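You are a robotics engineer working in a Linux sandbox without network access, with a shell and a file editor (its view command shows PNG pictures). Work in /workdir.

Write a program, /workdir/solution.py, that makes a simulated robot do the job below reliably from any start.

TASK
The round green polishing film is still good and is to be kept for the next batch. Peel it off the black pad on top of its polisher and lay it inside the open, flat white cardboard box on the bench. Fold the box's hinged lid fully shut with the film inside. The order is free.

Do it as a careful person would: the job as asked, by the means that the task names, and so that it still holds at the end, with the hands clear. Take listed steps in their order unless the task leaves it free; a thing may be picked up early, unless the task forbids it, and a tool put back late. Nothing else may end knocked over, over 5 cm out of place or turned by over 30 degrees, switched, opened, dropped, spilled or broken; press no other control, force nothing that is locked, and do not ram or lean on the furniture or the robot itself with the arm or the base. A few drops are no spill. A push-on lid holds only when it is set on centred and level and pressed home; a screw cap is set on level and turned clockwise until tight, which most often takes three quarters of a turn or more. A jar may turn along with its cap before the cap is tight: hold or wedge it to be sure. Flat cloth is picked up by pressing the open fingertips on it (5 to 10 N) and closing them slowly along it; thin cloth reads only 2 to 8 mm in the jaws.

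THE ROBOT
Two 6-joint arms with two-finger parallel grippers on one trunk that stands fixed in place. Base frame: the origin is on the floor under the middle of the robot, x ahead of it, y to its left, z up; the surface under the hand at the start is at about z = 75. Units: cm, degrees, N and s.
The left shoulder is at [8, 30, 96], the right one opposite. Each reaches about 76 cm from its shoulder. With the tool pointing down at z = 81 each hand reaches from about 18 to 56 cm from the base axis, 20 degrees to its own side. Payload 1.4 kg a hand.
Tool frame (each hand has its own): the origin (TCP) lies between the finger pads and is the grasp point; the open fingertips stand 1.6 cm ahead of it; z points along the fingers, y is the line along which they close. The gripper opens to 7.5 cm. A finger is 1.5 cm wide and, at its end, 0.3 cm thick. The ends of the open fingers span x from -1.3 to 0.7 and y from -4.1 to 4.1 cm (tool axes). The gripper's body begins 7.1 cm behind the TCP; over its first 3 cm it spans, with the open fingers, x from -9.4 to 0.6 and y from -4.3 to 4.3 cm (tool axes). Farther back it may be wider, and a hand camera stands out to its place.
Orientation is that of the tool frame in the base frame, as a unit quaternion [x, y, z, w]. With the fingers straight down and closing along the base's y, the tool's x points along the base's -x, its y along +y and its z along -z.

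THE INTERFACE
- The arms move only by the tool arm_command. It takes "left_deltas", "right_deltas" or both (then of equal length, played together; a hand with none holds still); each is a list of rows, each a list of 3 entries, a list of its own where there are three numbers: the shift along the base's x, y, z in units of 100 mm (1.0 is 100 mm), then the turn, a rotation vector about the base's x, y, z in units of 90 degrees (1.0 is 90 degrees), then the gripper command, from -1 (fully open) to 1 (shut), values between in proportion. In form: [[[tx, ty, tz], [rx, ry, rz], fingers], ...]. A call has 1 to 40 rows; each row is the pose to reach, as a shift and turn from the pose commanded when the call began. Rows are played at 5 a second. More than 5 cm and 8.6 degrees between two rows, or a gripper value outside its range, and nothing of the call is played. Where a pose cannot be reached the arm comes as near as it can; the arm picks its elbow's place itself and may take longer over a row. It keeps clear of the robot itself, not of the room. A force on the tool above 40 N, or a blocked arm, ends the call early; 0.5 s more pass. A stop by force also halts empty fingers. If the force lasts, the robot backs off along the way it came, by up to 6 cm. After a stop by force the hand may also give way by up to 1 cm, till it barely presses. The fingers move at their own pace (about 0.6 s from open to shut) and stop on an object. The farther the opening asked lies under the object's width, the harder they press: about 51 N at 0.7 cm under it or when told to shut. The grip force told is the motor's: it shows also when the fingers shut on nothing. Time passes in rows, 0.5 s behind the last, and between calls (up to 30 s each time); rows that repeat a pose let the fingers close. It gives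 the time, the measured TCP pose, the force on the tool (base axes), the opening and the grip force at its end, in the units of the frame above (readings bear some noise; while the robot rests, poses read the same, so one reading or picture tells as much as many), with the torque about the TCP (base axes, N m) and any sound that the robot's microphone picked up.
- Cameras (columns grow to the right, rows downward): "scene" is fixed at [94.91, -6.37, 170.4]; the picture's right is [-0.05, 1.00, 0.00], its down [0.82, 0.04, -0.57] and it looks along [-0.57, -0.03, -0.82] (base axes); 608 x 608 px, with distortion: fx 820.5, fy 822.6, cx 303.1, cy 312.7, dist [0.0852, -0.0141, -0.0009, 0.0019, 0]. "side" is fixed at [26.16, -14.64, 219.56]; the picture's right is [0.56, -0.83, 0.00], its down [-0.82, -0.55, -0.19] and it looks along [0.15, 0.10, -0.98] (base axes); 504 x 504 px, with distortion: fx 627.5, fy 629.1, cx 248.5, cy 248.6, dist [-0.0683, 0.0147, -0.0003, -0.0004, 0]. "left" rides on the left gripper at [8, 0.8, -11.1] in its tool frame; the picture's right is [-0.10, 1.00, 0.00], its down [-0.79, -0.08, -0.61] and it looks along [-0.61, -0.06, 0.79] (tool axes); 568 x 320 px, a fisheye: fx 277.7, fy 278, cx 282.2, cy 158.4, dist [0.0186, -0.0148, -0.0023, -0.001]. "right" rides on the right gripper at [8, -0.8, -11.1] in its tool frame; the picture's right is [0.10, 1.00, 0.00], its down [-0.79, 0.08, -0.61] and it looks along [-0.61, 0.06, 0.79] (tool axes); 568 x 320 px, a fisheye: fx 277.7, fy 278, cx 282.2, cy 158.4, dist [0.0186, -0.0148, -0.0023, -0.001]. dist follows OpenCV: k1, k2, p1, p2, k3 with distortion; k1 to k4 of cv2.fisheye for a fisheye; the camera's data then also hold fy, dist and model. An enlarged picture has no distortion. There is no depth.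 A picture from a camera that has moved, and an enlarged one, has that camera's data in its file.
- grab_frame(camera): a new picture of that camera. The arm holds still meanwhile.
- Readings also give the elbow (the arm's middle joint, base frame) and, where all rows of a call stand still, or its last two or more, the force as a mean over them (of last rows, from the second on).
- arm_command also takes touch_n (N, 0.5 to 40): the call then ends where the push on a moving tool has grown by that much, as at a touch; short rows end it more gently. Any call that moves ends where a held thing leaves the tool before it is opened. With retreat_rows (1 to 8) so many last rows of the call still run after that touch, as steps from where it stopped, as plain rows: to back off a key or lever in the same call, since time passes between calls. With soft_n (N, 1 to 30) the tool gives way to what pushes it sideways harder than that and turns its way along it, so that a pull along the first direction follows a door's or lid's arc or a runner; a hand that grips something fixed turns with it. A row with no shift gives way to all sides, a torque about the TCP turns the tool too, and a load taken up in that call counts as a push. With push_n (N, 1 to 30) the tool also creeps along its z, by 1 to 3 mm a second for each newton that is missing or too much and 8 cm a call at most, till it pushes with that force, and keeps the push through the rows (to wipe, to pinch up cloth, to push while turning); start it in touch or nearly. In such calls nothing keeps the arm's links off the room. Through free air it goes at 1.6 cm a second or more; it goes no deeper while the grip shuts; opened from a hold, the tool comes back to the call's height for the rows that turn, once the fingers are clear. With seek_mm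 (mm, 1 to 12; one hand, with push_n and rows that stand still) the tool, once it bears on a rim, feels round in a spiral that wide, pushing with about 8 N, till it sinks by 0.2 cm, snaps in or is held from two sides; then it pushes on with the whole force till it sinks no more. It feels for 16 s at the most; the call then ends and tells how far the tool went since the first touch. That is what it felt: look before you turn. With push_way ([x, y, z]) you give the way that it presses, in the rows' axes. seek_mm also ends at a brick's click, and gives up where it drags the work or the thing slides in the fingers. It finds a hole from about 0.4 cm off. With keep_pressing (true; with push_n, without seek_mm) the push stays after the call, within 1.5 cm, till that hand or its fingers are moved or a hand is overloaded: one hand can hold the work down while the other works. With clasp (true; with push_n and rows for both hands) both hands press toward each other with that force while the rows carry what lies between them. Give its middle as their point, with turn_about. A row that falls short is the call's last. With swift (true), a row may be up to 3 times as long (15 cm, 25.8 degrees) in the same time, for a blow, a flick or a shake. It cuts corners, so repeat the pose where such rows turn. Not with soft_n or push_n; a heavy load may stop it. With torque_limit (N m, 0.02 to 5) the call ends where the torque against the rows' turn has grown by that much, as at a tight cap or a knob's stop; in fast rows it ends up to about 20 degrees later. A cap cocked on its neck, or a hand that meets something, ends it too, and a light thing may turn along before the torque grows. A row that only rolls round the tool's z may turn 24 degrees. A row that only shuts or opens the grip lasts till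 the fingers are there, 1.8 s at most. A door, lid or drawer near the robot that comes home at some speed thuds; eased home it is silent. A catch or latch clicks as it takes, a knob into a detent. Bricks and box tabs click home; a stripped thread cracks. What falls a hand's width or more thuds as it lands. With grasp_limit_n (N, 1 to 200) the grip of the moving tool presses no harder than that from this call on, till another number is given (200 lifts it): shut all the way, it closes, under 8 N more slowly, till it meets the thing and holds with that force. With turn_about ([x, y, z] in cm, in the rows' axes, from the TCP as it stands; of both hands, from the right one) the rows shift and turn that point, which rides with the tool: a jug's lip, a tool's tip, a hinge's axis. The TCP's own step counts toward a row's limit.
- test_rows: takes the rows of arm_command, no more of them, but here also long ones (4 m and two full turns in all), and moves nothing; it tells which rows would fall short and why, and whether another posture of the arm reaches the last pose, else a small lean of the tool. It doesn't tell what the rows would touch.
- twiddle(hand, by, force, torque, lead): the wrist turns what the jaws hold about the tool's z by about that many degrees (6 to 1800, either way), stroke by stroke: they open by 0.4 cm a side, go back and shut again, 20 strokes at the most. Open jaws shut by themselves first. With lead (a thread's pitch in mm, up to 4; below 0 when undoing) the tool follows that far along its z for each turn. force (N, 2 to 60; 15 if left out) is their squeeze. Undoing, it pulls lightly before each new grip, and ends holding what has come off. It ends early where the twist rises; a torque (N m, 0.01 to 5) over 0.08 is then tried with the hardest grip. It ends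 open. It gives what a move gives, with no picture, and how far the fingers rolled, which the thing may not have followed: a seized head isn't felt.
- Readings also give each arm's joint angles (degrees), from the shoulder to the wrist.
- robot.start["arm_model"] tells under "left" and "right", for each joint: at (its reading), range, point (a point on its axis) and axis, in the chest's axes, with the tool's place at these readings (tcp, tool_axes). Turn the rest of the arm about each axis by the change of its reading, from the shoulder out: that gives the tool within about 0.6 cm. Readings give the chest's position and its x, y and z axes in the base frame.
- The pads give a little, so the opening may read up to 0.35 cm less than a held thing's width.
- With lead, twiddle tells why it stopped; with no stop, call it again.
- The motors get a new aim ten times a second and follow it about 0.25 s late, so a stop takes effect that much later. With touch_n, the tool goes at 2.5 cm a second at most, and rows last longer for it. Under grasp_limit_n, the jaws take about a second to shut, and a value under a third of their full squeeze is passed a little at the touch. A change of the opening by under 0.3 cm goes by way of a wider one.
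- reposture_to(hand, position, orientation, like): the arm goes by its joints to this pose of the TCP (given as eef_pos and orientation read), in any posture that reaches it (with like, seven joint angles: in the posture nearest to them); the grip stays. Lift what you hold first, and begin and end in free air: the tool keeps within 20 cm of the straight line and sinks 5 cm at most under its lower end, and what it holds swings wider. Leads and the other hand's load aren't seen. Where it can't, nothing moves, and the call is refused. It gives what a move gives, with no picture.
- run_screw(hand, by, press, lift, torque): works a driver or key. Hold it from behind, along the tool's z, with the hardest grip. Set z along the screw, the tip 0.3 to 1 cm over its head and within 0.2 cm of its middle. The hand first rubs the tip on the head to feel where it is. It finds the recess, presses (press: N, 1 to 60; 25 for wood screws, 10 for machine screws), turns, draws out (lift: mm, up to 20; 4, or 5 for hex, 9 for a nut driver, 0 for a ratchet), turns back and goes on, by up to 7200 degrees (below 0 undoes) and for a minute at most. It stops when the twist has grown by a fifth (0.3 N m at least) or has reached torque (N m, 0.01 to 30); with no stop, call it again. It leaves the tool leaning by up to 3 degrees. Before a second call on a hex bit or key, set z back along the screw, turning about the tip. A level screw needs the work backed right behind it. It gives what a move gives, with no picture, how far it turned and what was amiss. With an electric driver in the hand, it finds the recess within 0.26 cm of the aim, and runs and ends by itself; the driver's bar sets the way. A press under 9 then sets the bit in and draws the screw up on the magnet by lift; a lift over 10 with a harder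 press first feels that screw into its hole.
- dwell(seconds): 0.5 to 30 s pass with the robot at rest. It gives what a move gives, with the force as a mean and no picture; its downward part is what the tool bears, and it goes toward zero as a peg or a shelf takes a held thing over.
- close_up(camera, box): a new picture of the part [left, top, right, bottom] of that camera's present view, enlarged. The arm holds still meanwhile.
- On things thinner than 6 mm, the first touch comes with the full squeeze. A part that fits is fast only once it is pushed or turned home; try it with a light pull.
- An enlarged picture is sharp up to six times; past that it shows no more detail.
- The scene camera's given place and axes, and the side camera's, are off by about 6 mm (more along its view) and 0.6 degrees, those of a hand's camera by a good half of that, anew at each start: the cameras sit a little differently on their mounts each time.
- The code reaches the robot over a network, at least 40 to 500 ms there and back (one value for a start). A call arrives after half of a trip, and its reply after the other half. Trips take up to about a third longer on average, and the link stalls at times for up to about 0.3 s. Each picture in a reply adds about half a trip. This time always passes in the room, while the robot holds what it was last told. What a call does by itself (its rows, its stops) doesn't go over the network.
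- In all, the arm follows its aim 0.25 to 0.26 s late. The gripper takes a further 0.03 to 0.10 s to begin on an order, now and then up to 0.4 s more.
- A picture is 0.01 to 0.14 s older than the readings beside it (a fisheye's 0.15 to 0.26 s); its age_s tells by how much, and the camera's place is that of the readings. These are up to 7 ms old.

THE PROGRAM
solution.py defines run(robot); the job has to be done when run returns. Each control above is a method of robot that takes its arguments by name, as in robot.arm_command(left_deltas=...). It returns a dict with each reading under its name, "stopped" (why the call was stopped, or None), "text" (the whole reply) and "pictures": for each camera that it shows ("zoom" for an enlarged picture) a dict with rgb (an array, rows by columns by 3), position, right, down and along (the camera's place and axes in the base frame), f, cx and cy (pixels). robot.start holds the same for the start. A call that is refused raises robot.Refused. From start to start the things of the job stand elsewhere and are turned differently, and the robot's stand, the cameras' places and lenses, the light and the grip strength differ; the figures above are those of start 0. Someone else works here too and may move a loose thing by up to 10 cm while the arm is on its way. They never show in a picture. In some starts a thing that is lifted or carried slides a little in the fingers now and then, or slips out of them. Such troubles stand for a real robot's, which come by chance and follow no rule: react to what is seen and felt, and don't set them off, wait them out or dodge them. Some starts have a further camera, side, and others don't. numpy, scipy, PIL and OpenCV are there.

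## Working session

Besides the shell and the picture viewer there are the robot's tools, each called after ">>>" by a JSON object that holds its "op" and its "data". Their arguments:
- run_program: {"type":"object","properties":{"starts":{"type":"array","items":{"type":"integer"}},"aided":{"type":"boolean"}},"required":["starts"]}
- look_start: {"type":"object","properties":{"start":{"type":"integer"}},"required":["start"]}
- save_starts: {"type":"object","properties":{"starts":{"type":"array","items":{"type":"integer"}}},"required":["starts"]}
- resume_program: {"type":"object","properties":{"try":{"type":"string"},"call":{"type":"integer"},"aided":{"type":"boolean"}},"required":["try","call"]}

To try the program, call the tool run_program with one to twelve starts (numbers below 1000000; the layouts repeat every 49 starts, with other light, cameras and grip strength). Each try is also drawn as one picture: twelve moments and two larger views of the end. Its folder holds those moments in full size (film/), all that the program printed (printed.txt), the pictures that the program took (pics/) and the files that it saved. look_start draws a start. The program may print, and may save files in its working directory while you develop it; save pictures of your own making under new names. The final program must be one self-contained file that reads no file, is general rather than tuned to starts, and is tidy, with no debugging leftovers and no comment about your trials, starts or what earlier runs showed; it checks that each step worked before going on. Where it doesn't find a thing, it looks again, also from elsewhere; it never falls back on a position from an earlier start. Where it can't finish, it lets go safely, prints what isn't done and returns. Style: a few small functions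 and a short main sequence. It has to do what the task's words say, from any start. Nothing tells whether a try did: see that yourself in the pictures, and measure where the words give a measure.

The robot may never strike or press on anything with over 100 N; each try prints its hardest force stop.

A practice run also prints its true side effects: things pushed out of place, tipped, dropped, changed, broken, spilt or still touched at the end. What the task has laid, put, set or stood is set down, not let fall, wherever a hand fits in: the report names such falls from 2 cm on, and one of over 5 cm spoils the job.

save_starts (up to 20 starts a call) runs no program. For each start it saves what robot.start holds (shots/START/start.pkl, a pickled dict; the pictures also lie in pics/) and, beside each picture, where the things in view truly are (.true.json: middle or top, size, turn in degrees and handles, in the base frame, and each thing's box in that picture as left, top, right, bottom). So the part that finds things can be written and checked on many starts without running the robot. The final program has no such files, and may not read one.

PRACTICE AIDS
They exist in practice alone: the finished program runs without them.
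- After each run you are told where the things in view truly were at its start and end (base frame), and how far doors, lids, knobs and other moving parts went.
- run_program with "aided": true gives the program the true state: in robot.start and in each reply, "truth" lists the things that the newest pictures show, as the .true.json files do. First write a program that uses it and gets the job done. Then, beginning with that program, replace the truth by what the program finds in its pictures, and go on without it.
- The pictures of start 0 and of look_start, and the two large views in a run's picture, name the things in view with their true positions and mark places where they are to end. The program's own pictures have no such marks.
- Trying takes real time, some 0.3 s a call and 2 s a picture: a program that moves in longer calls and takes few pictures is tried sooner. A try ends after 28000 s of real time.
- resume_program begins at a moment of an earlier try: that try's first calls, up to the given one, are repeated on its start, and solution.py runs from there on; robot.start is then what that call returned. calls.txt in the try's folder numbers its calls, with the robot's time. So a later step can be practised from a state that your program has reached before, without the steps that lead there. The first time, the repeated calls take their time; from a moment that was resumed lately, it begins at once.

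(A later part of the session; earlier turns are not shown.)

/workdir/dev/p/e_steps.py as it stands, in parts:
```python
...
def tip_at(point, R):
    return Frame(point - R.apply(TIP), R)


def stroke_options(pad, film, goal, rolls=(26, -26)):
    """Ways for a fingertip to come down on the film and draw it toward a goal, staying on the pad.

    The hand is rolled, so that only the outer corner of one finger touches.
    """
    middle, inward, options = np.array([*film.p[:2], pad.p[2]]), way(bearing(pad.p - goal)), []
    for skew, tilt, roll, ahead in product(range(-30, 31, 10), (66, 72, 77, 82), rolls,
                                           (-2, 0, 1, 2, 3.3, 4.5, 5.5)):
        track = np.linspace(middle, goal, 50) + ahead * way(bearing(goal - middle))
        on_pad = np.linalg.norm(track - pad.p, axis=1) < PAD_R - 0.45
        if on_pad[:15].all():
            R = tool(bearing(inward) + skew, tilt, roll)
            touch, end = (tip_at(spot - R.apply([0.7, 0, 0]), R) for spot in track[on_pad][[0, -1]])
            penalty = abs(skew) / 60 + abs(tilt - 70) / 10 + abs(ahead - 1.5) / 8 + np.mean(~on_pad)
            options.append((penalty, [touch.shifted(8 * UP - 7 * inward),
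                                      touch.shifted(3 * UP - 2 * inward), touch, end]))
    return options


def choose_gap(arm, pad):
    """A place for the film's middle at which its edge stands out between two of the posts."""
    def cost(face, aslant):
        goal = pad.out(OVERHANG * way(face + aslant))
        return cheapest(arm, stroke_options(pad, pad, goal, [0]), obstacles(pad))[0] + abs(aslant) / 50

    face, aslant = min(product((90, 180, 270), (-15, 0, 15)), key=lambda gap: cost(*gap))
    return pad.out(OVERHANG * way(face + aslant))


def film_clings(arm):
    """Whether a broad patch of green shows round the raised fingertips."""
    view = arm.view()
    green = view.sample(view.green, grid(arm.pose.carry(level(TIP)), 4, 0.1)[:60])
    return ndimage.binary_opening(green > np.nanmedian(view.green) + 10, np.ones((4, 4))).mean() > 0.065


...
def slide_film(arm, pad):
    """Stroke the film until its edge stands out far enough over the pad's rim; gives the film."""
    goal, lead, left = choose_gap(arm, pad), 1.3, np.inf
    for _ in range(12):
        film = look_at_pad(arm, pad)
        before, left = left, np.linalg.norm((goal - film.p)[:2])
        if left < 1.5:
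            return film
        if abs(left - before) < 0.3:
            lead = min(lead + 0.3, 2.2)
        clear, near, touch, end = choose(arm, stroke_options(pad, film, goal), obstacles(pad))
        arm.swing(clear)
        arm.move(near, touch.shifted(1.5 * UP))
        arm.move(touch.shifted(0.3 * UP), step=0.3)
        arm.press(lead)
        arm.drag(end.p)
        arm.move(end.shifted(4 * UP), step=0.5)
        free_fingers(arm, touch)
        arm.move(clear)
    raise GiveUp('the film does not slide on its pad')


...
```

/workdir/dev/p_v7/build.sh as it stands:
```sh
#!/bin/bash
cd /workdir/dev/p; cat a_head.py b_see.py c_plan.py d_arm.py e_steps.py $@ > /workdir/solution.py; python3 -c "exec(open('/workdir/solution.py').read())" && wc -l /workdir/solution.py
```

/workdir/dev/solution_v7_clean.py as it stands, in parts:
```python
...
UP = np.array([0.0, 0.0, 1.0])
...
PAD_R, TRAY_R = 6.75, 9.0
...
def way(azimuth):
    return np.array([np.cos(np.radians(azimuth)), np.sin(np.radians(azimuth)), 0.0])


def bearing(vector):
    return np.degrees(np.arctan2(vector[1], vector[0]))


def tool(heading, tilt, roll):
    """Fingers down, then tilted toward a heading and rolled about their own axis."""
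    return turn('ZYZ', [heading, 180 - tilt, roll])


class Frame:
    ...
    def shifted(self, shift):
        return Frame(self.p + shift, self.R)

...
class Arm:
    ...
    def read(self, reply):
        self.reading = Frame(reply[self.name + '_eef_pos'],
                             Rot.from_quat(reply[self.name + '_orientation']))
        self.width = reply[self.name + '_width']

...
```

View /workdir/dev/v.png

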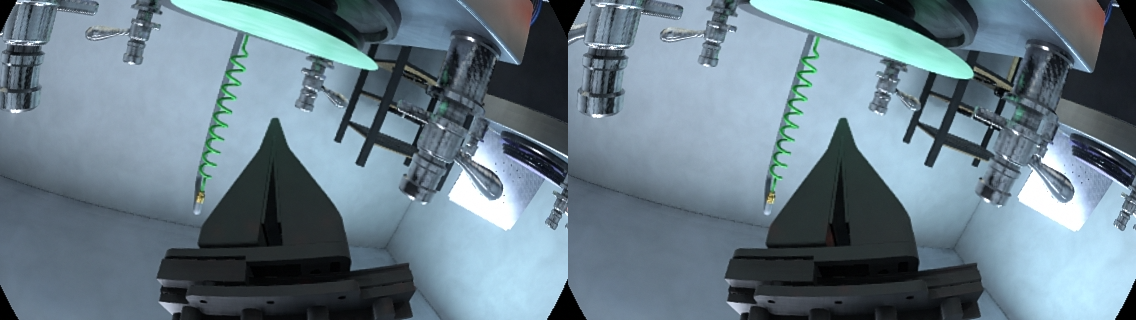

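```bash
cd /workdir/dev/p; python3 - <<'E'
s=open('e_steps.py').read()
old=s[s.index("def stroke_options"):s.index("def choose_gap")]
new='''def stroke_options(pad, film, goal, leans=(1, -1)):
    """Ways for a fingertip to come down on the film and draw it toward a goal, staying on the pad.

    The hand is rolled so that only one finger's corner touches; less so, the flatter it lies.
    """
    middle, inward, options = np.array([*film.p[:2], pad.p[2]]), way(bearing(pad.p - goal)), []
    for skew, tilt, lean, ahead in product(range(-30, 31, 10), (66, 72, 77, 82), leans,
                                           (-2, 0, 1, 2, 3.3, 4.5, 5.5)):
        track = np.linspace(middle, goal, 50) + ahead * way(bearing(goal - middle))
        on_pad = np.linalg.norm(track - pad.p, axis=1) < PAD_R - 0.45
        if on_pad[:15].all():
            R = tool(bearing(inward) + skew, tilt, lean * min(26, 2 * (87 - tilt)))
            touch, end = (tip_at(spot - R.apply([0.7, 0, 0]), R) for spot in track[on_pad][[0, -1]])
            penalty = abs(skew) / 60 + abs(tilt - 70) / 10 + abs(ahead - 1.5) / 8 + np.mean(~on_pad)
            options.append((penalty, [touch.shifted(8 * UP - 7 * inward),
                                      touch.shifted(3 * UP - 2 * inward), touch, end]))
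    return options


'''
s=s.replace(old,new).replace(".mean() > 0.065",".mean() > 0.075").replace("    for _ in range(12):\n        film = look_at_pad","    for _ in range(16):\n        film = look_at_pad")
open('e_steps.py','w').write(s)
E
cat z_opt.py; ./build.sh z_dbg.py z_opt.py; python3 -c "print([(5145+k*49+l) for l in (16,46,19,24) for k in (0,1)])"
```

```text
SHOTS=[]
1036 /workdir/solution.py
[5161, 5210, 5191, 5240, 5164, 5213, 5169, 5218]
```

>>> {"op": "run_program", "data": {"starts": [5161,5210,5191,5240,5164,5169]}}

```text
start 5161: the program ran to its end; ended at 268 s after 123 calls; force stops 0; side effects: none; picture: runs/072_start5161/film.png
truly, at the start (base frame, cm): polishing film middle [76.9, 24.6, 101.9]; lapping film box middle [54.0, 3.7, 75.7], turned 141.0 degrees; film box lid middle [47.0, -4.9, 82.3], turned to 125.0 degrees (shut 0.0, open 125.0); bottle cap middle [52.8, 26.9, 90.2], turned -25.0 degrees; start key middle [34.8, 43.5, 87.0], slid to -0.0 (shut 0.0, open 0.1); mains switch middle [35.4, 40.2, 78.5], turned to 12.0 degrees (shut -12.0, open 12.0); water bottle middle [52.8, 26.9, 82.8], turned -25.0 degrees; masking tape roll middle [47.4, 36.6, 76.0], turned -15.0 degrees; clear key middle [33.2, 45.1, 87.0], slid to -0.0 (shut 0.0, open 0.1); jog key middle [31.6, 46.7, 87.0], slid to -0.0 (shut 0.0, open 0.1); down key middle [30.1, 48.3, 87.0], slid to -0.0 (shut 0.0, open 0.1); front right clamp lever middle [40.5, 43.9, 104.3], turned to 112.0 degrees (shut 0.0, open 115.0); up key middle [28.5, 49.8, 87.0], slid to -0.0 (shut 0.0, open 0.1); mode key middle [26.9, 51.4, 87.0], slid to -0.0 (shut 0.0, open 0.1); mode key middle [61.8, 17.5, 87.0], slid to -0.0 (shut 0.0, open 0.1);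 short-tailed cable coil middle [17.7, 35.1, 76.1], turned -45.0 degrees
truly, at the end (base frame, cm): polishing film middle [54.2, 3.4, 75.4]; lapping film box middle [54.1, 3.7, 75.7], turned 140.0 degrees; film box lid middle [54.2, 3.8, 76.5], turned to -0.0 degrees (shut 0.0, open 125.0); front left clamp lever middle [62.1, 24.8, 104.3], turned to -0.0 degrees (shut 0.0, open 115.0); bottle cap middle [52.8, 26.9, 90.2], turned -25.0 degrees; mode key middle [61.8, 17.5, 87.0], slid to -0.0 (shut 0.0, open 0.1); up key middle [63.3, 15.9, 87.0], slid to -0.0 (shut 0.0, open 0.1); down key middle [64.9, 14.3, 87.0], slid to -0.0 (shut 0.0, open 0.1); jog key middle [66.5, 12.7, 87.0], slid to -0.0 (shut 0.0, open 0.1); water bottle middle [52.8, 26.9, 82.8], turned -25.0 degrees; clear key middle [68.0, 11.1, 87.0], slid to -0.0 (shut 0.0, open 0.1); start key middle [69.6, 9.5, 87.0], slid to -0.0 (shut 0.0, open 0.1); rubber polishing pad middle [76.9, 24.7, 101.6], turned -45.0 degrees; platen middle [76.9, 24.6, 100.8], turned to -0.0 degrees (shut 0.0, open 360.0); front right clamp lever middle [77.6, 9.9, 104.3], turned to 0.0 degrees (shut 0.0, open 115.0); front right clamp lever middle [40.5, 43.9, 104.3], turned to 112.0 degrees (shut 0.0, open 115.0)
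truly, parts that move: film box lid turns from 0 (shut) to 125 (open) degrees: 125 at the start, -0 to 125 on the way, -0 at the end; start key slides from 0 (shut) to 1 (open) mm: -0 at the start, -0 to -0 on the way, -0 at the end; mains switch turns from -12 (shut) to 12 (open) degrees: 12 at the start, 12 to 12 on the way, 12 at the end; clear key slides from 0 (shut) to 1 (open) mm: -0 at the start, -0 to -0 on the way, -0 at the end; jog key slides from 0 (shut) to 1 (open) mm: -0 at the start, -0 to -0 on the way, -0 at the end; down key slides from 0 (shut) to 1 (open) mm: -0 at the start, -0 to -0 on the way, -0 at the end; front right clamp lever turns from 0 (shut) to 115 (open) degrees: 112 at the start, 0 to 112 on the way, 0 at the end; up key slides from 0 (shut) to 1 (open) mm: -0 at the start, -0 to -0 on the way, -0 at the end
Done: the film lies in the box and the lid is shut.

start 5210: the program ran to its end; ended at 284 s after 132 calls; force stops 0; side effects: none; picture: runs/072_start5210/film.png
truly, at the start (base frame, cm): polishing film middle [76.9, 24.6, 101.9]; lapping film box middle [54.0, 3.7, 75.7], turned 141.0 degrees; film box lid middle [47.0, -4.9, 82.3], turned to 125.0 degrees (shut 0.0, open 125.0); bottle cap middle [52.8, 26.9, 90.2], turned -25.0 degrees; start key middle [34.8, 43.5, 87.0], slid to -0.0 (shut 0.0, open 0.1); mains switch middle [35.4, 40.2, 78.5], turned to 12.0 degrees (shut -12.0, open 12.0); water bottle middle [52.8, 26.9, 82.8], turned -25.0 degrees; masking tape roll middle [47.4, 36.6, 76.0], turned -15.0 degrees; clear key middle [33.2, 45.1, 87.0], slid to -0.0 (shut 0.0, open 0.1); jog key middle [31.6, 46.7, 87.0], slid to -0.0 (shut 0.0, open 0.1); down key middle [30.1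, 48.3, 87.0], slid to -0.0 (shut 0.0, open 0.1); front right clamp lever middle [40.5, 43.9, 104.3], turned to 112.0 degrees (shut 0.0, open 115.0); up key middle [28.5, 49.8, 87.0], slid to -0.0 (shut 0.0, open 0.1); mode key middle [61.8, 17.5, 87.0], slid to -0.0 (shut 0.0, open 0.1); short-tailed cable coil middle [17.7, 35.1, 76.1], turned -45.0 degrees; rubber polishing pad middle [60.2, 45.6, 81.5], turned -48.0 degrees
truly, at the end (base frame, cm): polishing film middle [54.3, 3.4, 75.4]; lapping film box middle [54.2, 3.7, 75.7], turned 141.0 degrees; film box lid middle [54.2, 3.8, 76.5], turned to -0.0 degrees (shut 0.0, open 125.0); front left clamp lever middle [62.1, 24.8, 104.3], turned to -0.0 degrees (shut 0.0, open 115.0); bottle cap middle [52.8, 26.9, 90.2], turned -25.0 degrees; mode key middle [61.8, 17.5, 87.0], slid to -0.0 (shut 0.0, open 0.1); up key middle [63.3, 15.9, 87.0], slid to -0.0 (shut 0.0, open 0.1); down key middle [64.9, 14.3, 87.0], slid to -0.0 (shut 0.0, open 0.1); jog key middle [66.5, 12.7, 87.0], slid to -0.0 (shut 0.0, open 0.1); water bottle middle [52.8, 26.9, 82.8], turned -25.0 degrees; clear key middle [68.0, 11.1, 87.0], slid to -0.0 (shut 0.0, open 0.1); start key middle [69.6, 9.5, 87.0], slid to -0.0 (shut 0.0, open 0.1); rubber polishing pad middle [76.9, 24.7, 101.6], turned -45.0 degrees; platen middle [76.9, 24.6, 100.8], turned to -0.1 degrees (shut 0.0, open 360.0); front right clamp lever middle [40.5, 43.9, 104.3], turned to 112.0 degrees (shut 0.0, open 115.0); front right clamp lever middle [77.6, 9.9, 104.3], turned to 0.0 degrees (shut 0.0, open 115.0)
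truly, parts that move: film box lid turns from 0 (shut) to 125 (open) degrees: 125 at the start, -0 to 125 on the way, -0 at the end; start key slides from 0 (shut) to 1 (open) mm: -0 at the start, -0 to -0 on the way, -0 at the end; mains switch turns from -12 (shut) to 12 (open) degrees: 12 at the start, 12 to 12 on the way, 12 at the end; clear key slides from 0 (shut) to 1 (open) mm: -0 at the start, -0 to -0 on the way, -0 at the end; jog key slides from 0 (shut) to 1 (open) mm: -0 at the start, -0 to -0 on the way, -0 at the end; down key slides from 0 (shut) to 1 (open) mm: -0 at the start, -0 to -0 on the way, -0 at the end; front right clamp lever turns from 0 (shut) to 115 (open) degrees: 112 at the start, 0 to 112 on the way, 112 at the end; up key slides from 0 (shut) to 1 (open) mm: -0 at the start, -0 to -0 on the way, -0 at the end
Done: the film lies in the box and the lid is shut.

start 5191: the program ran to its end; ended at 268 s after 111 calls; force stops 0; side effects: none; picture: runs/072_start5191/film.png
truly, at the start (base frame, cm): polishing film middle [76.9, 31.7, 101.9]; lapping film box middle [59.3, 8.9, 75.7], turned 125.0 degrees; film box lid middle [50.1, 2.6, 82.3], turned to 125.0 degrees (shut 0.0, open 125.0); bottle cap middle [52.8, 33.9, 90.2], turned -25.0 degrees; water bottle middle [52.8, 33.9, 82.8], turned -25.0 degrees; masking tape roll middle [47.4, 43.6, 76.0], turned -15.0 degrees; mains switch middle [35.4, 47.2, 78.5], turned to 12.0 degrees (shut -12.0, open 12.0); start key middle [34.8, 50.6, 87.0], slid to -0.0 (shut 0.0, open 0.1); mode key middle [61.8, 24.6, 87.0], slid to -0.0 (shut 0.0, open 0.1); clear key middle [33.2, 52.2, 87.0], slid to -0.0 (shut 0.0, open 0.1); up key middle [63.3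, 23.0, 87.0], slid to -0.0 (shut 0.0, open 0.1); jog key middle [31.6, 53.8, 87.0], slid to -0.0 (shut 0.0, open 0.1); front right clamp lever middle [40.5, 51.0, 104.3], turned to 112.0 degrees (shut 0.0, open 115.0); down key middle [64.9, 21.4, 87.0], slid to -0.0 (shut 0.0, open 0.1); down key middle [30.1, 55.3, 87.0], slid to -0.0 (shut 0.0, open 0.1); front left clamp lever middle [62.1, 31.8, 104.3], turned to 0.0 degrees (shut 0.0, open 115.0)
truly, at the end (base frame, cm): polishing film middle [59.7, 9.0, 75.4]; lapping film box middle [59.4, 8.9, 75.7], turned 125.0 degrees; film box lid middle [59.5, 9.0, 76.5], turned to -0.0 degrees (shut 0.0, open 125.0); front left clamp lever middle [62.1, 31.8, 104.3], turned to -0.0 degrees (shut 0.0, open 115.0); bottle cap middle [52.8, 33.9, 90.2], turned -25.0 degrees; mode key middle [61.8, 24.6, 87.0], slid to -0.0 (shut 0.0, open 0.1); up key middle [63.3, 23.0, 87.0], slid to -0.0 (shut 0.0, open 0.1); down key middle [64.9, 21.4, 87.0], slid to -0.0 (shut 0.0, open 0.1); jog key middle [66.5, 19.8, 87.0], slid to -0.0 (shut 0.0, open 0.1); clear key middle [68.0, 18.2, 87.0], slid to -0.0 (shut 0.0, open 0.1); water bottle middle [52.8, 33.9, 82.8], turned -25.0 degrees; start key middle [69.6, 16.6, 87.0], slid to -0.0 (shut 0.0, open 0.1); front right clamp lever middle [77.6, 17.0, 104.3], turned to 0.0 degrees (shut 0.0, open 115.0); rubber polishing pad middle [76.9, 31.8, 101.6], turned -45.0 degrees; platen middle [76.9, 31.7, 100.8], turned to -0.0 degrees (shut 0.0, open 360.0); second fibre polisher middle [74.8, 29.3, 91.2], turned -46.0 degrees
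truly, parts that move: film box lid turns from 0 (shut) to 125 (open) degrees: 125 at the start, -0 to 125 on the way, -0 at the end; mains switch turns from -12 (shut) to 12 (open) degrees: 12 at the start, 12 to 12 on the way, 12 at the end; start key slides from 0 (shut) to 1 (open) mm: -0 at the start, -0 to -0 on the way, -0 at the end; mode key slides from 0 (shut) to 1 (open) mm: -0 at the start, -0 to -0 on the way, -0 at the end; clear key slides from 0 (shut) to 1 (open) mm: -0 at the start, -0 to -0 on the way, -0 at the end; up key slides from 0 (shut) to 1 (open) mm: -0 at the start, -0 to -0 on the way, -0 at the end; jog key slides from 0 (shut) to 1 (open) mm: -0 at the start, -0 to -0 on the way, -0 at the end; front right clamp lever turns from 0 (shut) to 115 (open) degrees: 112 at the start, 0 to 112 on the way, 0 at the end
Done: the film lies in the box and the lid is shut.

start 5240: the program ran to its end; ended at 287 s after 127 calls; force stops 0; side effects: none; picture: runs/072_start5240/film.png
truly, at the start (base frame, cm): polishing film middle [76.9, 31.7, 101.9]; lapping film box middle [59.3, 8.9, 75.7], turned 125.0 degrees; film box lid middle [50.1, 2.6, 82.3], turned to 125.0 degrees (shut 0.0, open 125.0); bottle cap middle [52.8, 33.9, 90.2], turned -25.0 degrees; water bottle middle [52.8, 33.9, 82.8], turned -25.0 degrees; masking tape roll middle [47.4, 43.6, 76.0], turned -15.0 degrees; mains switch middle [35.4, 47.2, 78.5], turned to 12.0 degrees (shut -12.0, open 12.0); start key middle [34.8, 50.6, 87.0], slid to -0.0 (shut 0.0, open 0.1); mode key middle [61.8, 24.6, 87.0], slid to -0.0 (shut 0.0, open 0.1); clear key middle [33.2, 52.2, 87.0], slid to -0.0 (shut 0.0, open 0.1); up key middle [63.3,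 23.0, 87.0], slid to -0.0 (shut 0.0, open 0.1); jog key middle [31.6, 53.8, 87.0], slid to -0.0 (shut 0.0, open 0.1); front right clamp lever middle [40.5, 51.0, 104.3], turned to 112.0 degrees (shut 0.0, open 115.0); down key middle [64.9, 21.4, 87.0], slid to -0.0 (shut 0.0, open 0.1); down key middle [30.1, 55.3, 87.0], slid to -0.0 (shut 0.0, open 0.1); front left clamp lever middle [62.1, 31.8, 104.3], turned to 0.0 degrees (shut 0.0, open 115.0)
truly, at the end (base frame, cm): polishing film middle [59.0, 9.0, 75.4]; lapping film box middle [59.4, 9.1, 75.7], turned 125.0 degrees; film box lid middle [59.4, 9.1, 76.5], turned to -0.0 degrees (shut 0.0, open 125.0); front left clamp lever middle [62.1, 31.8, 104.3], turned to 0.0 degrees (shut 0.0, open 115.0); bottle cap middle [52.8, 33.9, 90.2], turned -25.0 degrees; mode key middle [61.8, 24.6, 87.0], slid to -0.0 (shut 0.0, open 0.1); up key middle [63.3, 23.0, 87.0], slid to -0.0 (shut 0.0, open 0.1); down key middle [64.9, 21.4, 87.0], slid to -0.0 (shut 0.0, open 0.1); jog key middle [66.5, 19.8, 87.0], slid to -0.0 (shut 0.0, open 0.1); clear key middle [68.0, 18.2, 87.0], slid to -0.0 (shut 0.0, open 0.1); water bottle middle [52.8, 33.9, 82.8], turned -25.0 degrees; start key middle [69.6, 16.6, 87.0], slid to -0.0 (shut 0.0, open 0.1); front right clamp lever middle [77.6, 17.0, 104.3], turned to 0.0 degrees (shut 0.0, open 115.0); rubber polishing pad middle [76.9, 31.7, 101.6], turned -45.0 degrees; platen middle [76.9, 31.7, 100.8], turned to -0.0 degrees (shut 0.0, open 360.0); second fibre polisher middle [74.8, 29.3, 91.2], turned -46.0 degrees
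truly, parts that move: film box lid turns from 0 (shut) to 125 (open) degrees: 125 at the start, -0 to 125 on the way, -0 at the end; mains switch turns from -12 (shut) to 12 (open) degrees: 12 at the start, 12 to 12 on the way, 12 at the end; start key slides from 0 (shut) to 1 (open) mm: -0 at the start, -0 to -0 on the way, -0 at the end; mode key slides from 0 (shut) to 1 (open) mm: -0 at the start, -0 to -0 on the way, -0 at the end; clear key slides from 0 (shut) to 1 (open) mm: -0 at the start, -0 to -0 on the way, -0 at the end; up key slides from 0 (shut) to 1 (open) mm: -0 at the start, -0 to -0 on the way, -0 at the end; jog key slides from 0 (shut) to 1 (open) mm: -0 at the start, -0 to -0 on the way, -0 at the end; front right clamp lever turns from 0 (shut) to 115 (open) degrees: 112 at the start, 0 to 112 on the way, 0 at the end
Done: the film lies in the box and the lid is shut.

start 5164: the program ran to its end; ended at 312 s after 122 calls; force stops 0; side effects: none; picture: runs/072_start5164/film.png
truly, at the start (base frame, cm): polishing film middle [74.1, -27.4, 101.9]; lapping film box middle [58.7, -1.4, 75.7], turned 33.0 degrees; film box lid middle [52.6, 7.8, 82.3], turned to 125.0 degrees (shut 0.0, open 125.0); waste water tub middle [37.1, -35.0, 80.0], turned -135.0 degrees; mains switch middle [55.6, -20.6, 78.5], turned to 12.0 degrees (shut -12.0, open 12.0); start key middle [59.0, -20.1, 87.0], slid to -0.0 (shut 0.0, open 0.1); clear key middle [60.6, -18.5, 87.0], slid to -0.0 (shut 0.0, open 0.1); bottle cap middle [39.2, -54.1, 90.2], turned -115.0 degrees; water bottle middle [39.2, -54.1, 82.8], turned -115.0 degrees; front right clamp lever middle [59.4, -28.1, 104.3], turned to 0.0 degrees (shut 0.0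, open 115.0); lint-free wipe middle [53.8, -47.1, 75.1]; jog key middle [62.2, -17.0, 87.0], slid to -0.0 (shut 0.0, open 0.1); down key middle [63.8, -15.4, 87.0], slid to -0.0 (shut 0.0, open 0.1); up key middle [65.4, -13.8, 87.0], slid to -0.0 (shut 0.0, open 0.1); mode key middle [67.0, -12.3, 87.0], slid to -0.0 (shut 0.0, open 0.1); second fibre polisher middle [71.7, -25.3, 91.2], turned -136.0 degrees
truly, at the end (base frame, cm): polishing film middle [58.8, -1.2, 75.4]; lapping film box middle [58.6, -1.5, 75.7], turned 33.0 degrees; film box lid middle [58.7, -1.5, 76.5], turned to -0.0 degrees (shut 0.0, open 125.0); waste water tub middle [37.1, -35.0, 80.0], turned -135.0 degrees; bottle cap middle [39.2, -54.1, 90.2], turned -115.0 degrees; bottle cap middle [76.4, -3.3, 90.2], turned -115.0 degrees; front right clamp lever middle [59.4, -28.1, 104.3], turned to 0.0 degrees (shut 0.0, open 115.0); water bottle middle [39.2, -54.1, 82.8], turned -115.0 degrees; mode key middle [67.0, -12.3, 87.0], slid to -0.0 (shut 0.0, open 0.1); up key middle [65.4, -13.8, 87.0], slid to -0.0 (shut 0.0, open 0.1); front left clamp lever middle [74.3, -12.6, 104.3], turned to 0.0 degrees (shut 0.0, open 115.0); down key middle [63.8, -15.4, 87.0], slid to -0.0 (shut 0.0, open 0.1); jog key middle [62.2, -17.0, 87.0], slid to -0.0 (shut 0.0, open 0.1); clear key middle [60.6, -18.5, 87.0], slid to -0.0 (shut 0.0, open 0.1); water bottle middle [76.4, -3.3, 82.8], turned -115.0 degrees; start key middle [59.0, -20.1, 87.0], slid to -0.0 (shut 0.0, open 0.1)
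truly, parts that move: film box lid turns from 0 (shut) to 125 (open) degrees: 125 at the start, -0 to 125 on the way, -0 at the end; mains switch turns from -12 (shut) to 12 (open) degrees: 12 at the start, 12 to 12 on the way, 12 at the end; start key slides from 0 (shut) to 1 (open) mm: -0 at the start, -0 to -0 on the way, -0 at the end; clear key slides from 0 (shut) to 1 (open) mm: -0 at the start, -0 to -0 on the way, -0 at the end; front right clamp lever turns from 0 (shut) to 115 (open) degrees: 0 at the start, 0 to 0 on the way, 0 at the end; jog key slides from 0 (shut) to 1 (open) mm: -0 at the start, -0 to -0 on the way, -0 at the end; down key slides from 0 (shut) to 1 (open) mm: -0 at the start, -0 to -0 on the way, -0 at the end; up key slides from 0 (shut) to 1 (open) mm: -0 at the start, -0 to -0 on the way, -0 at the end
Done: the film lies in the box and the lid is shut.

start 5169: the program ran to its end; ended at 179 s after 82 calls; force stops 0; side effects: none; picture: runs/072_start5169/film.png
truly, at the start (base frame, cm): polishing film middle [76.9, 17.6, 101.9]; lapping film box middle [53.5, -1.3, 75.7], turned -167.0 degrees; film box lid middle [55.9, -12.1, 82.3], turned to 125.0 degrees (shut 0.0, open 125.0); bottle cap middle [52.8, 19.8, 90.2], turned -25.0 degrees; water bottle middle [52.8, 19.8, 82.8], turned -25.0 degrees; masking tape roll middle [47.4, 29.5, 76.0], turned -15.0 degrees; rubber polishing pad middle [60.2, 38.5, 81.5], turned -48.0 degrees; rubber polishing pad middle [60.5, 38.1, 81.5], turned -48.0 degrees; rubber polishing pad middle [60.9, 37.7, 81.5], turned -48.0 degrees; rubber polishing pad middle [61.3, 37.3, 81.5], turned -48.0 degrees; rubber polishing pad middle [61.7, 36.9, 81.5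], turned -48.0 degrees; start key middle [34.8, 36.4, 87.0], slid to -0.0 (shut 0.0, open 0.1); mains switch middle [35.4, 33.1, 78.5], turned to 12.0 degrees (shut -12.0, open 12.0); clear plastic tub middle [63.6, 34.6, 78.7], turned -48.0 degrees; clear key middle [33.2, 38.0, 87.0], slid to -0.0 (shut 0.0, open 0.1); clear plastic bag middle [67.5, 30.6, 82.4]
truly, at the end (base frame, cm): polishing film middle [32.6, 12.9, 75.4]; lapping film box middle [53.5, -1.3, 75.7], turned -167.0 degrees; film box lid middle [55.9, -12.1, 82.3], turned to 125.0 degrees (shut 0.0, open 125.0); front right clamp lever middle [40.5, 36.9, 104.3], turned to 112.0 degrees (shut 0.0, open 115.0); front left clamp lever middle [62.1, 17.7, 104.3], turned to -0.0 degrees (shut 0.0, open 115.0); bottle cap middle [52.8, 19.8, 90.2], turned -25.0 degrees; polishing film middle [41.9, 51.7, 101.9]; rubber polishing pad middle [41.9, 51.7, 101.6], turned -45.0 degrees; platen middle [41.9, 51.7, 100.8], turned to 0.0 degrees (shut 0.0, open 360.0); front left clamp lever middle [28.3, 49.6, 104.3], turned to 115.0 degrees (shut 0.0, open 115.0); back right clamp lever middle [55.6, 52.2, 104.3], turned to 115.0 degrees (shut 0.0, open 115.0); start key middle [34.8, 36.4, 87.0], slid to -0.0 (shut 0.0, open 0.1); clear key middle [33.2, 38.0, 87.0], slid to -0.0 (shut 0.0, open 0.1); jog key middle [31.6, 39.6, 87.0], slid to -0.0 (shut 0.0, open 0.1); back left clamp lever middle [76.0, 31.3, 104.3], turned to 0.0 degrees (shut 0.0, open 115.0); down key middle [30.1, 41.2, 87.0], slid to -0.0 (shut 0.0, open 0.1)
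truly, parts that move: film box lid turns from 0 (shut) to 125 (open) degrees: 125 at the start, 125 to 125 on the way, 125 at the end; start key slides from 0 (shut) to 1 (open) mm: -0 at the start, -0 to -0 on the way, -0 at the end; mains switch turns from -12 (shut) to 12 (open) degrees: 12 at the start, 12 to 12 on the way, 12 at the end; clear key slides from 0 (shut) to 1 (open) mm: -0 at the start, -0 to -0 on the way, -0 at the end; front right clamp lever turns from 0 (shut) to 115 (open) degrees: 112 at the start, 0 to 112 on the way, 112 at the end; jog key slides from 0 (shut) to 1 (open) mm: -0 at the start, -0 to -0 on the way, -0 at the end; down key slides from 0 (shut) to 1 (open) mm: -0 at the start, -0 to -0 on the way, -0 at the end; front left clamp lever turns from 0 (shut) to 115 (open) degrees: 115 at the start, 0 to 115 on the way, 0 at the end
Not done: the film is not in the box and the lid is not shut (stopped in row 37 (left hand): the held thing left the tool; the commanded pose is now the measured one).
```

```bash
cd /workdir; grep -n 'slide_film ->' runs/072_start5169/log.txt; sed -n '/slide_film ->/,$p' runs/072_start5169/log.txt | cut -c1-220; ls runs/072_start5169/pics | grep png | tr '\n' ' '; ls runs/072_start5169/film; for d in runs/072*; do echo "$d: $(awk '/slide_film ->/{exit} /choose pen/{printf "t%s ", $11} /sight_film ->/{gsub(/[<\[]/," "); printf "(%s %s) ", $4,$5}' $d/log.txt)"; done
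```

```text
92:   #66 slide_film -> <[ 71.89  20.14 102.04] yaw 0.1 tilt [-1.9  1.1]> 
   #66 slide_film -> <[ 71.89  20.14 102.04] yaw 0.1 tilt [-1.9  1.1]> 
   choose pen 2.00 reach 8.4 clear 1.6 heading -18 tilt 66 q [  5.  78.  76. 118.  20. -80.]
#67 peel_film:725 l t 149.8 cmd [ 58.2   24.48 112.84] lag [ 0.22 -0.15 -0.5 ] dR [ 0.4  0.7 -0.3] w 0.0 F [8.5 1.4 3.7] cl 3.9 el 61
#68 peel_film:726 l t 152.0 cmd [ 61.54  23.42 106.84] lag [-0.15  0.2   0.61] dR [ 0.3 -0.4 -0.3] w 0.0 F [0.1 1.6 2.3] cl 3.3 el 77
   #70 find_disc -> 60.66 [ 70.39  19.64 102.71] 
   fit_film -> <[ 71.36  19.41 102.13] yaw 0.0 tilt [-1.6 -0.7]> clear 0.44 [0.73 0.58 0.04 0.39]
   #70 find_film -> <[ 71.36  19.41 102.13] yaw 0.0 tilt [-1.6 -0.7]> 
   #70 sight_film -> <[ 71.36  19.41 102.13] yaw 0.0 tilt [-1.6 -0.7]> 
#71 peel_film:730+ l t 155.0 cmd [ 62.44  22.25 102.93] lag [-0.19  0.1   0.71] dR [ 0.3 -0.7 -0.5] w 2.18 F [0.4 1.4 1.7] cl 1.7 el 80
#72 peel_film:730+ l t 156.1 cmd [ 62.63  22.14 102.22] lag [-0.13  0.09  0.55] dR [ 0.3 -0.4 -0.4] w 2.18 F [0.  0.9 1.1] cl 1.2 el 84
#73 peel_film:730+ l t 156.9 cmd [ 62.58  22.16 102.38] lag [-0.08  0.07  0.4 ] dR [ 0.4 -0.2 -0.3] w 2.18 F [-1.1  1.   0. ] cl 1.3 el 84
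#74 peel_film:730+ l t 157.7 cmd [ 62.52  22.18 102.52] lag [0.02 0.05 0.35] dR [ 0.  -0.4 -0.2] w 2.18 F [4.2 0.6 1.8] cl 1.3 el 84
#75 peel_film:731+ l t 159.6 cmd [ 65.3   21.34 102.93] lag [-0.2   0.13  0.31] dR [-0.  -0.7  0.1] w 2.18 F [-4.8 -0.5 -1.1] cl 1.5 el 75
#76 peel_film:731+ l t 160.4 cmd [ 65.5   21.21 102.61] lag [-0.25  0.13  0.35] dR [-0.1 -0.7 -0.2] w 2.18 F [-5.3 -0.2  0.3] cl 1.9 el 74
#77 peel_film:733 l t 162.2 cmd [ 65.5   21.21 102.61] lag [-0.25  0.12  0.4 ] dR [-0.1 -0.6 -0.1] w 0.14 F [-5.4  0.6  0.2] cl 1.8 el 74
#78 peel_film:735 l t 164.7 cmd [ 65.5   21.21 106.61] lag [ 0.03  0.11 -0.97] dR [-0.   0.8 -0.1] w 0.14 F [-2.2 -1.  -4.5] cl 1.8 el 67
#79 peel_film:736 l t 167.5 cmd [ 58.2   24.48 112.84] lag [ 0.45 -0.06 -0.2 ] dR [-0.2  0.   0.4] w 0.14 F [3.2 0.2 1.5] cl 2.0 el 68
   #79 peel_film -> [ 71.36  19.41 102.13] [-0.04 -1.8   6.22] 
   !! stopped in row 37 (left hand): the held thing left the tool; the commanded pose is now the measured one []
#80 look_out:525 l t 175.5 cmd [ 41.42  23.59 113.  ] lag [ 1.18 -0.03 -0.65] dR [-14.3   2.5   6.8] w 0.0 F [ 0.3 -0.1  1.1] cl 5.1 el 77
#81 run:932 l t 177.4 cmd [ 42.61  23.56 117.35] lag [ 0.01  0.12 -0.1 ] dR [-0.1 -0.3  0. ] w 0.0 F [-3.3  1.2 -6. ] cl 8.0 el 89
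#82 run:932 r t 179.2 cmd [ 23.97 -31.57 110.  ] lag [ 0.05 -0.11 -0.28] dR [ 0.  -0.1 -0.1] w 0.0 F [-0.6 -0.1 -3.3] cl 23.1 el 82
END 
000_left.png 000_right.png 000_scene.png 000_side.png 010_side.png 011_left.png 014_left.png 016_left.png 019_left.png 020_left.png 021_zoom.png 026_left.png 027_zoom.png 028_left.png 030_left.png 031_zoom.png 044_left.png 049_left.png 050_zoom.png 063_left.png 068_left.png 069_zoom.png 082_left.png 086_left.png 087_zoom.png 091_left.png 092_zoom.png 00_0s.png
01_11s.png
02_33s.png
03_45s.png
04_63s.png
05_73s.png
06_93s.png
07_105s.png
08_118s.png
09_134s.png
10_160s.png
11_179s.png
runs/072_start5161: (76.85 25.35) (76.76 24.92) t82 (74.66 26.41) t82 (73.49 27.8) 
runs/072_start5164: (74.23 -27.64) (74.47 -27.35) t77 (72.34 -28.54) t77 (71.23 -29.64) 
runs/072_start5169: (76.8 18.37) (76.45 17.25) t77 (76.07 17.16) t77 (74.7 18.71) t77 (71.89 20.14) 
runs/072_start5191: (77.19 31.8) (76.71 31.7) t82 (74.6 33.69) t82 (73.54 34.51) 
runs/072_start5210: (76.67 25.37) (76.78 24.97) t82 (74.76 26.3) t82 (73.4 27.82) 
runs/072_start5240: (76.91 31.64) (76.35 31.58) t82 (75.66 31.08) t82 (74.59 30.28) t82 (73.6 29.59) 
```

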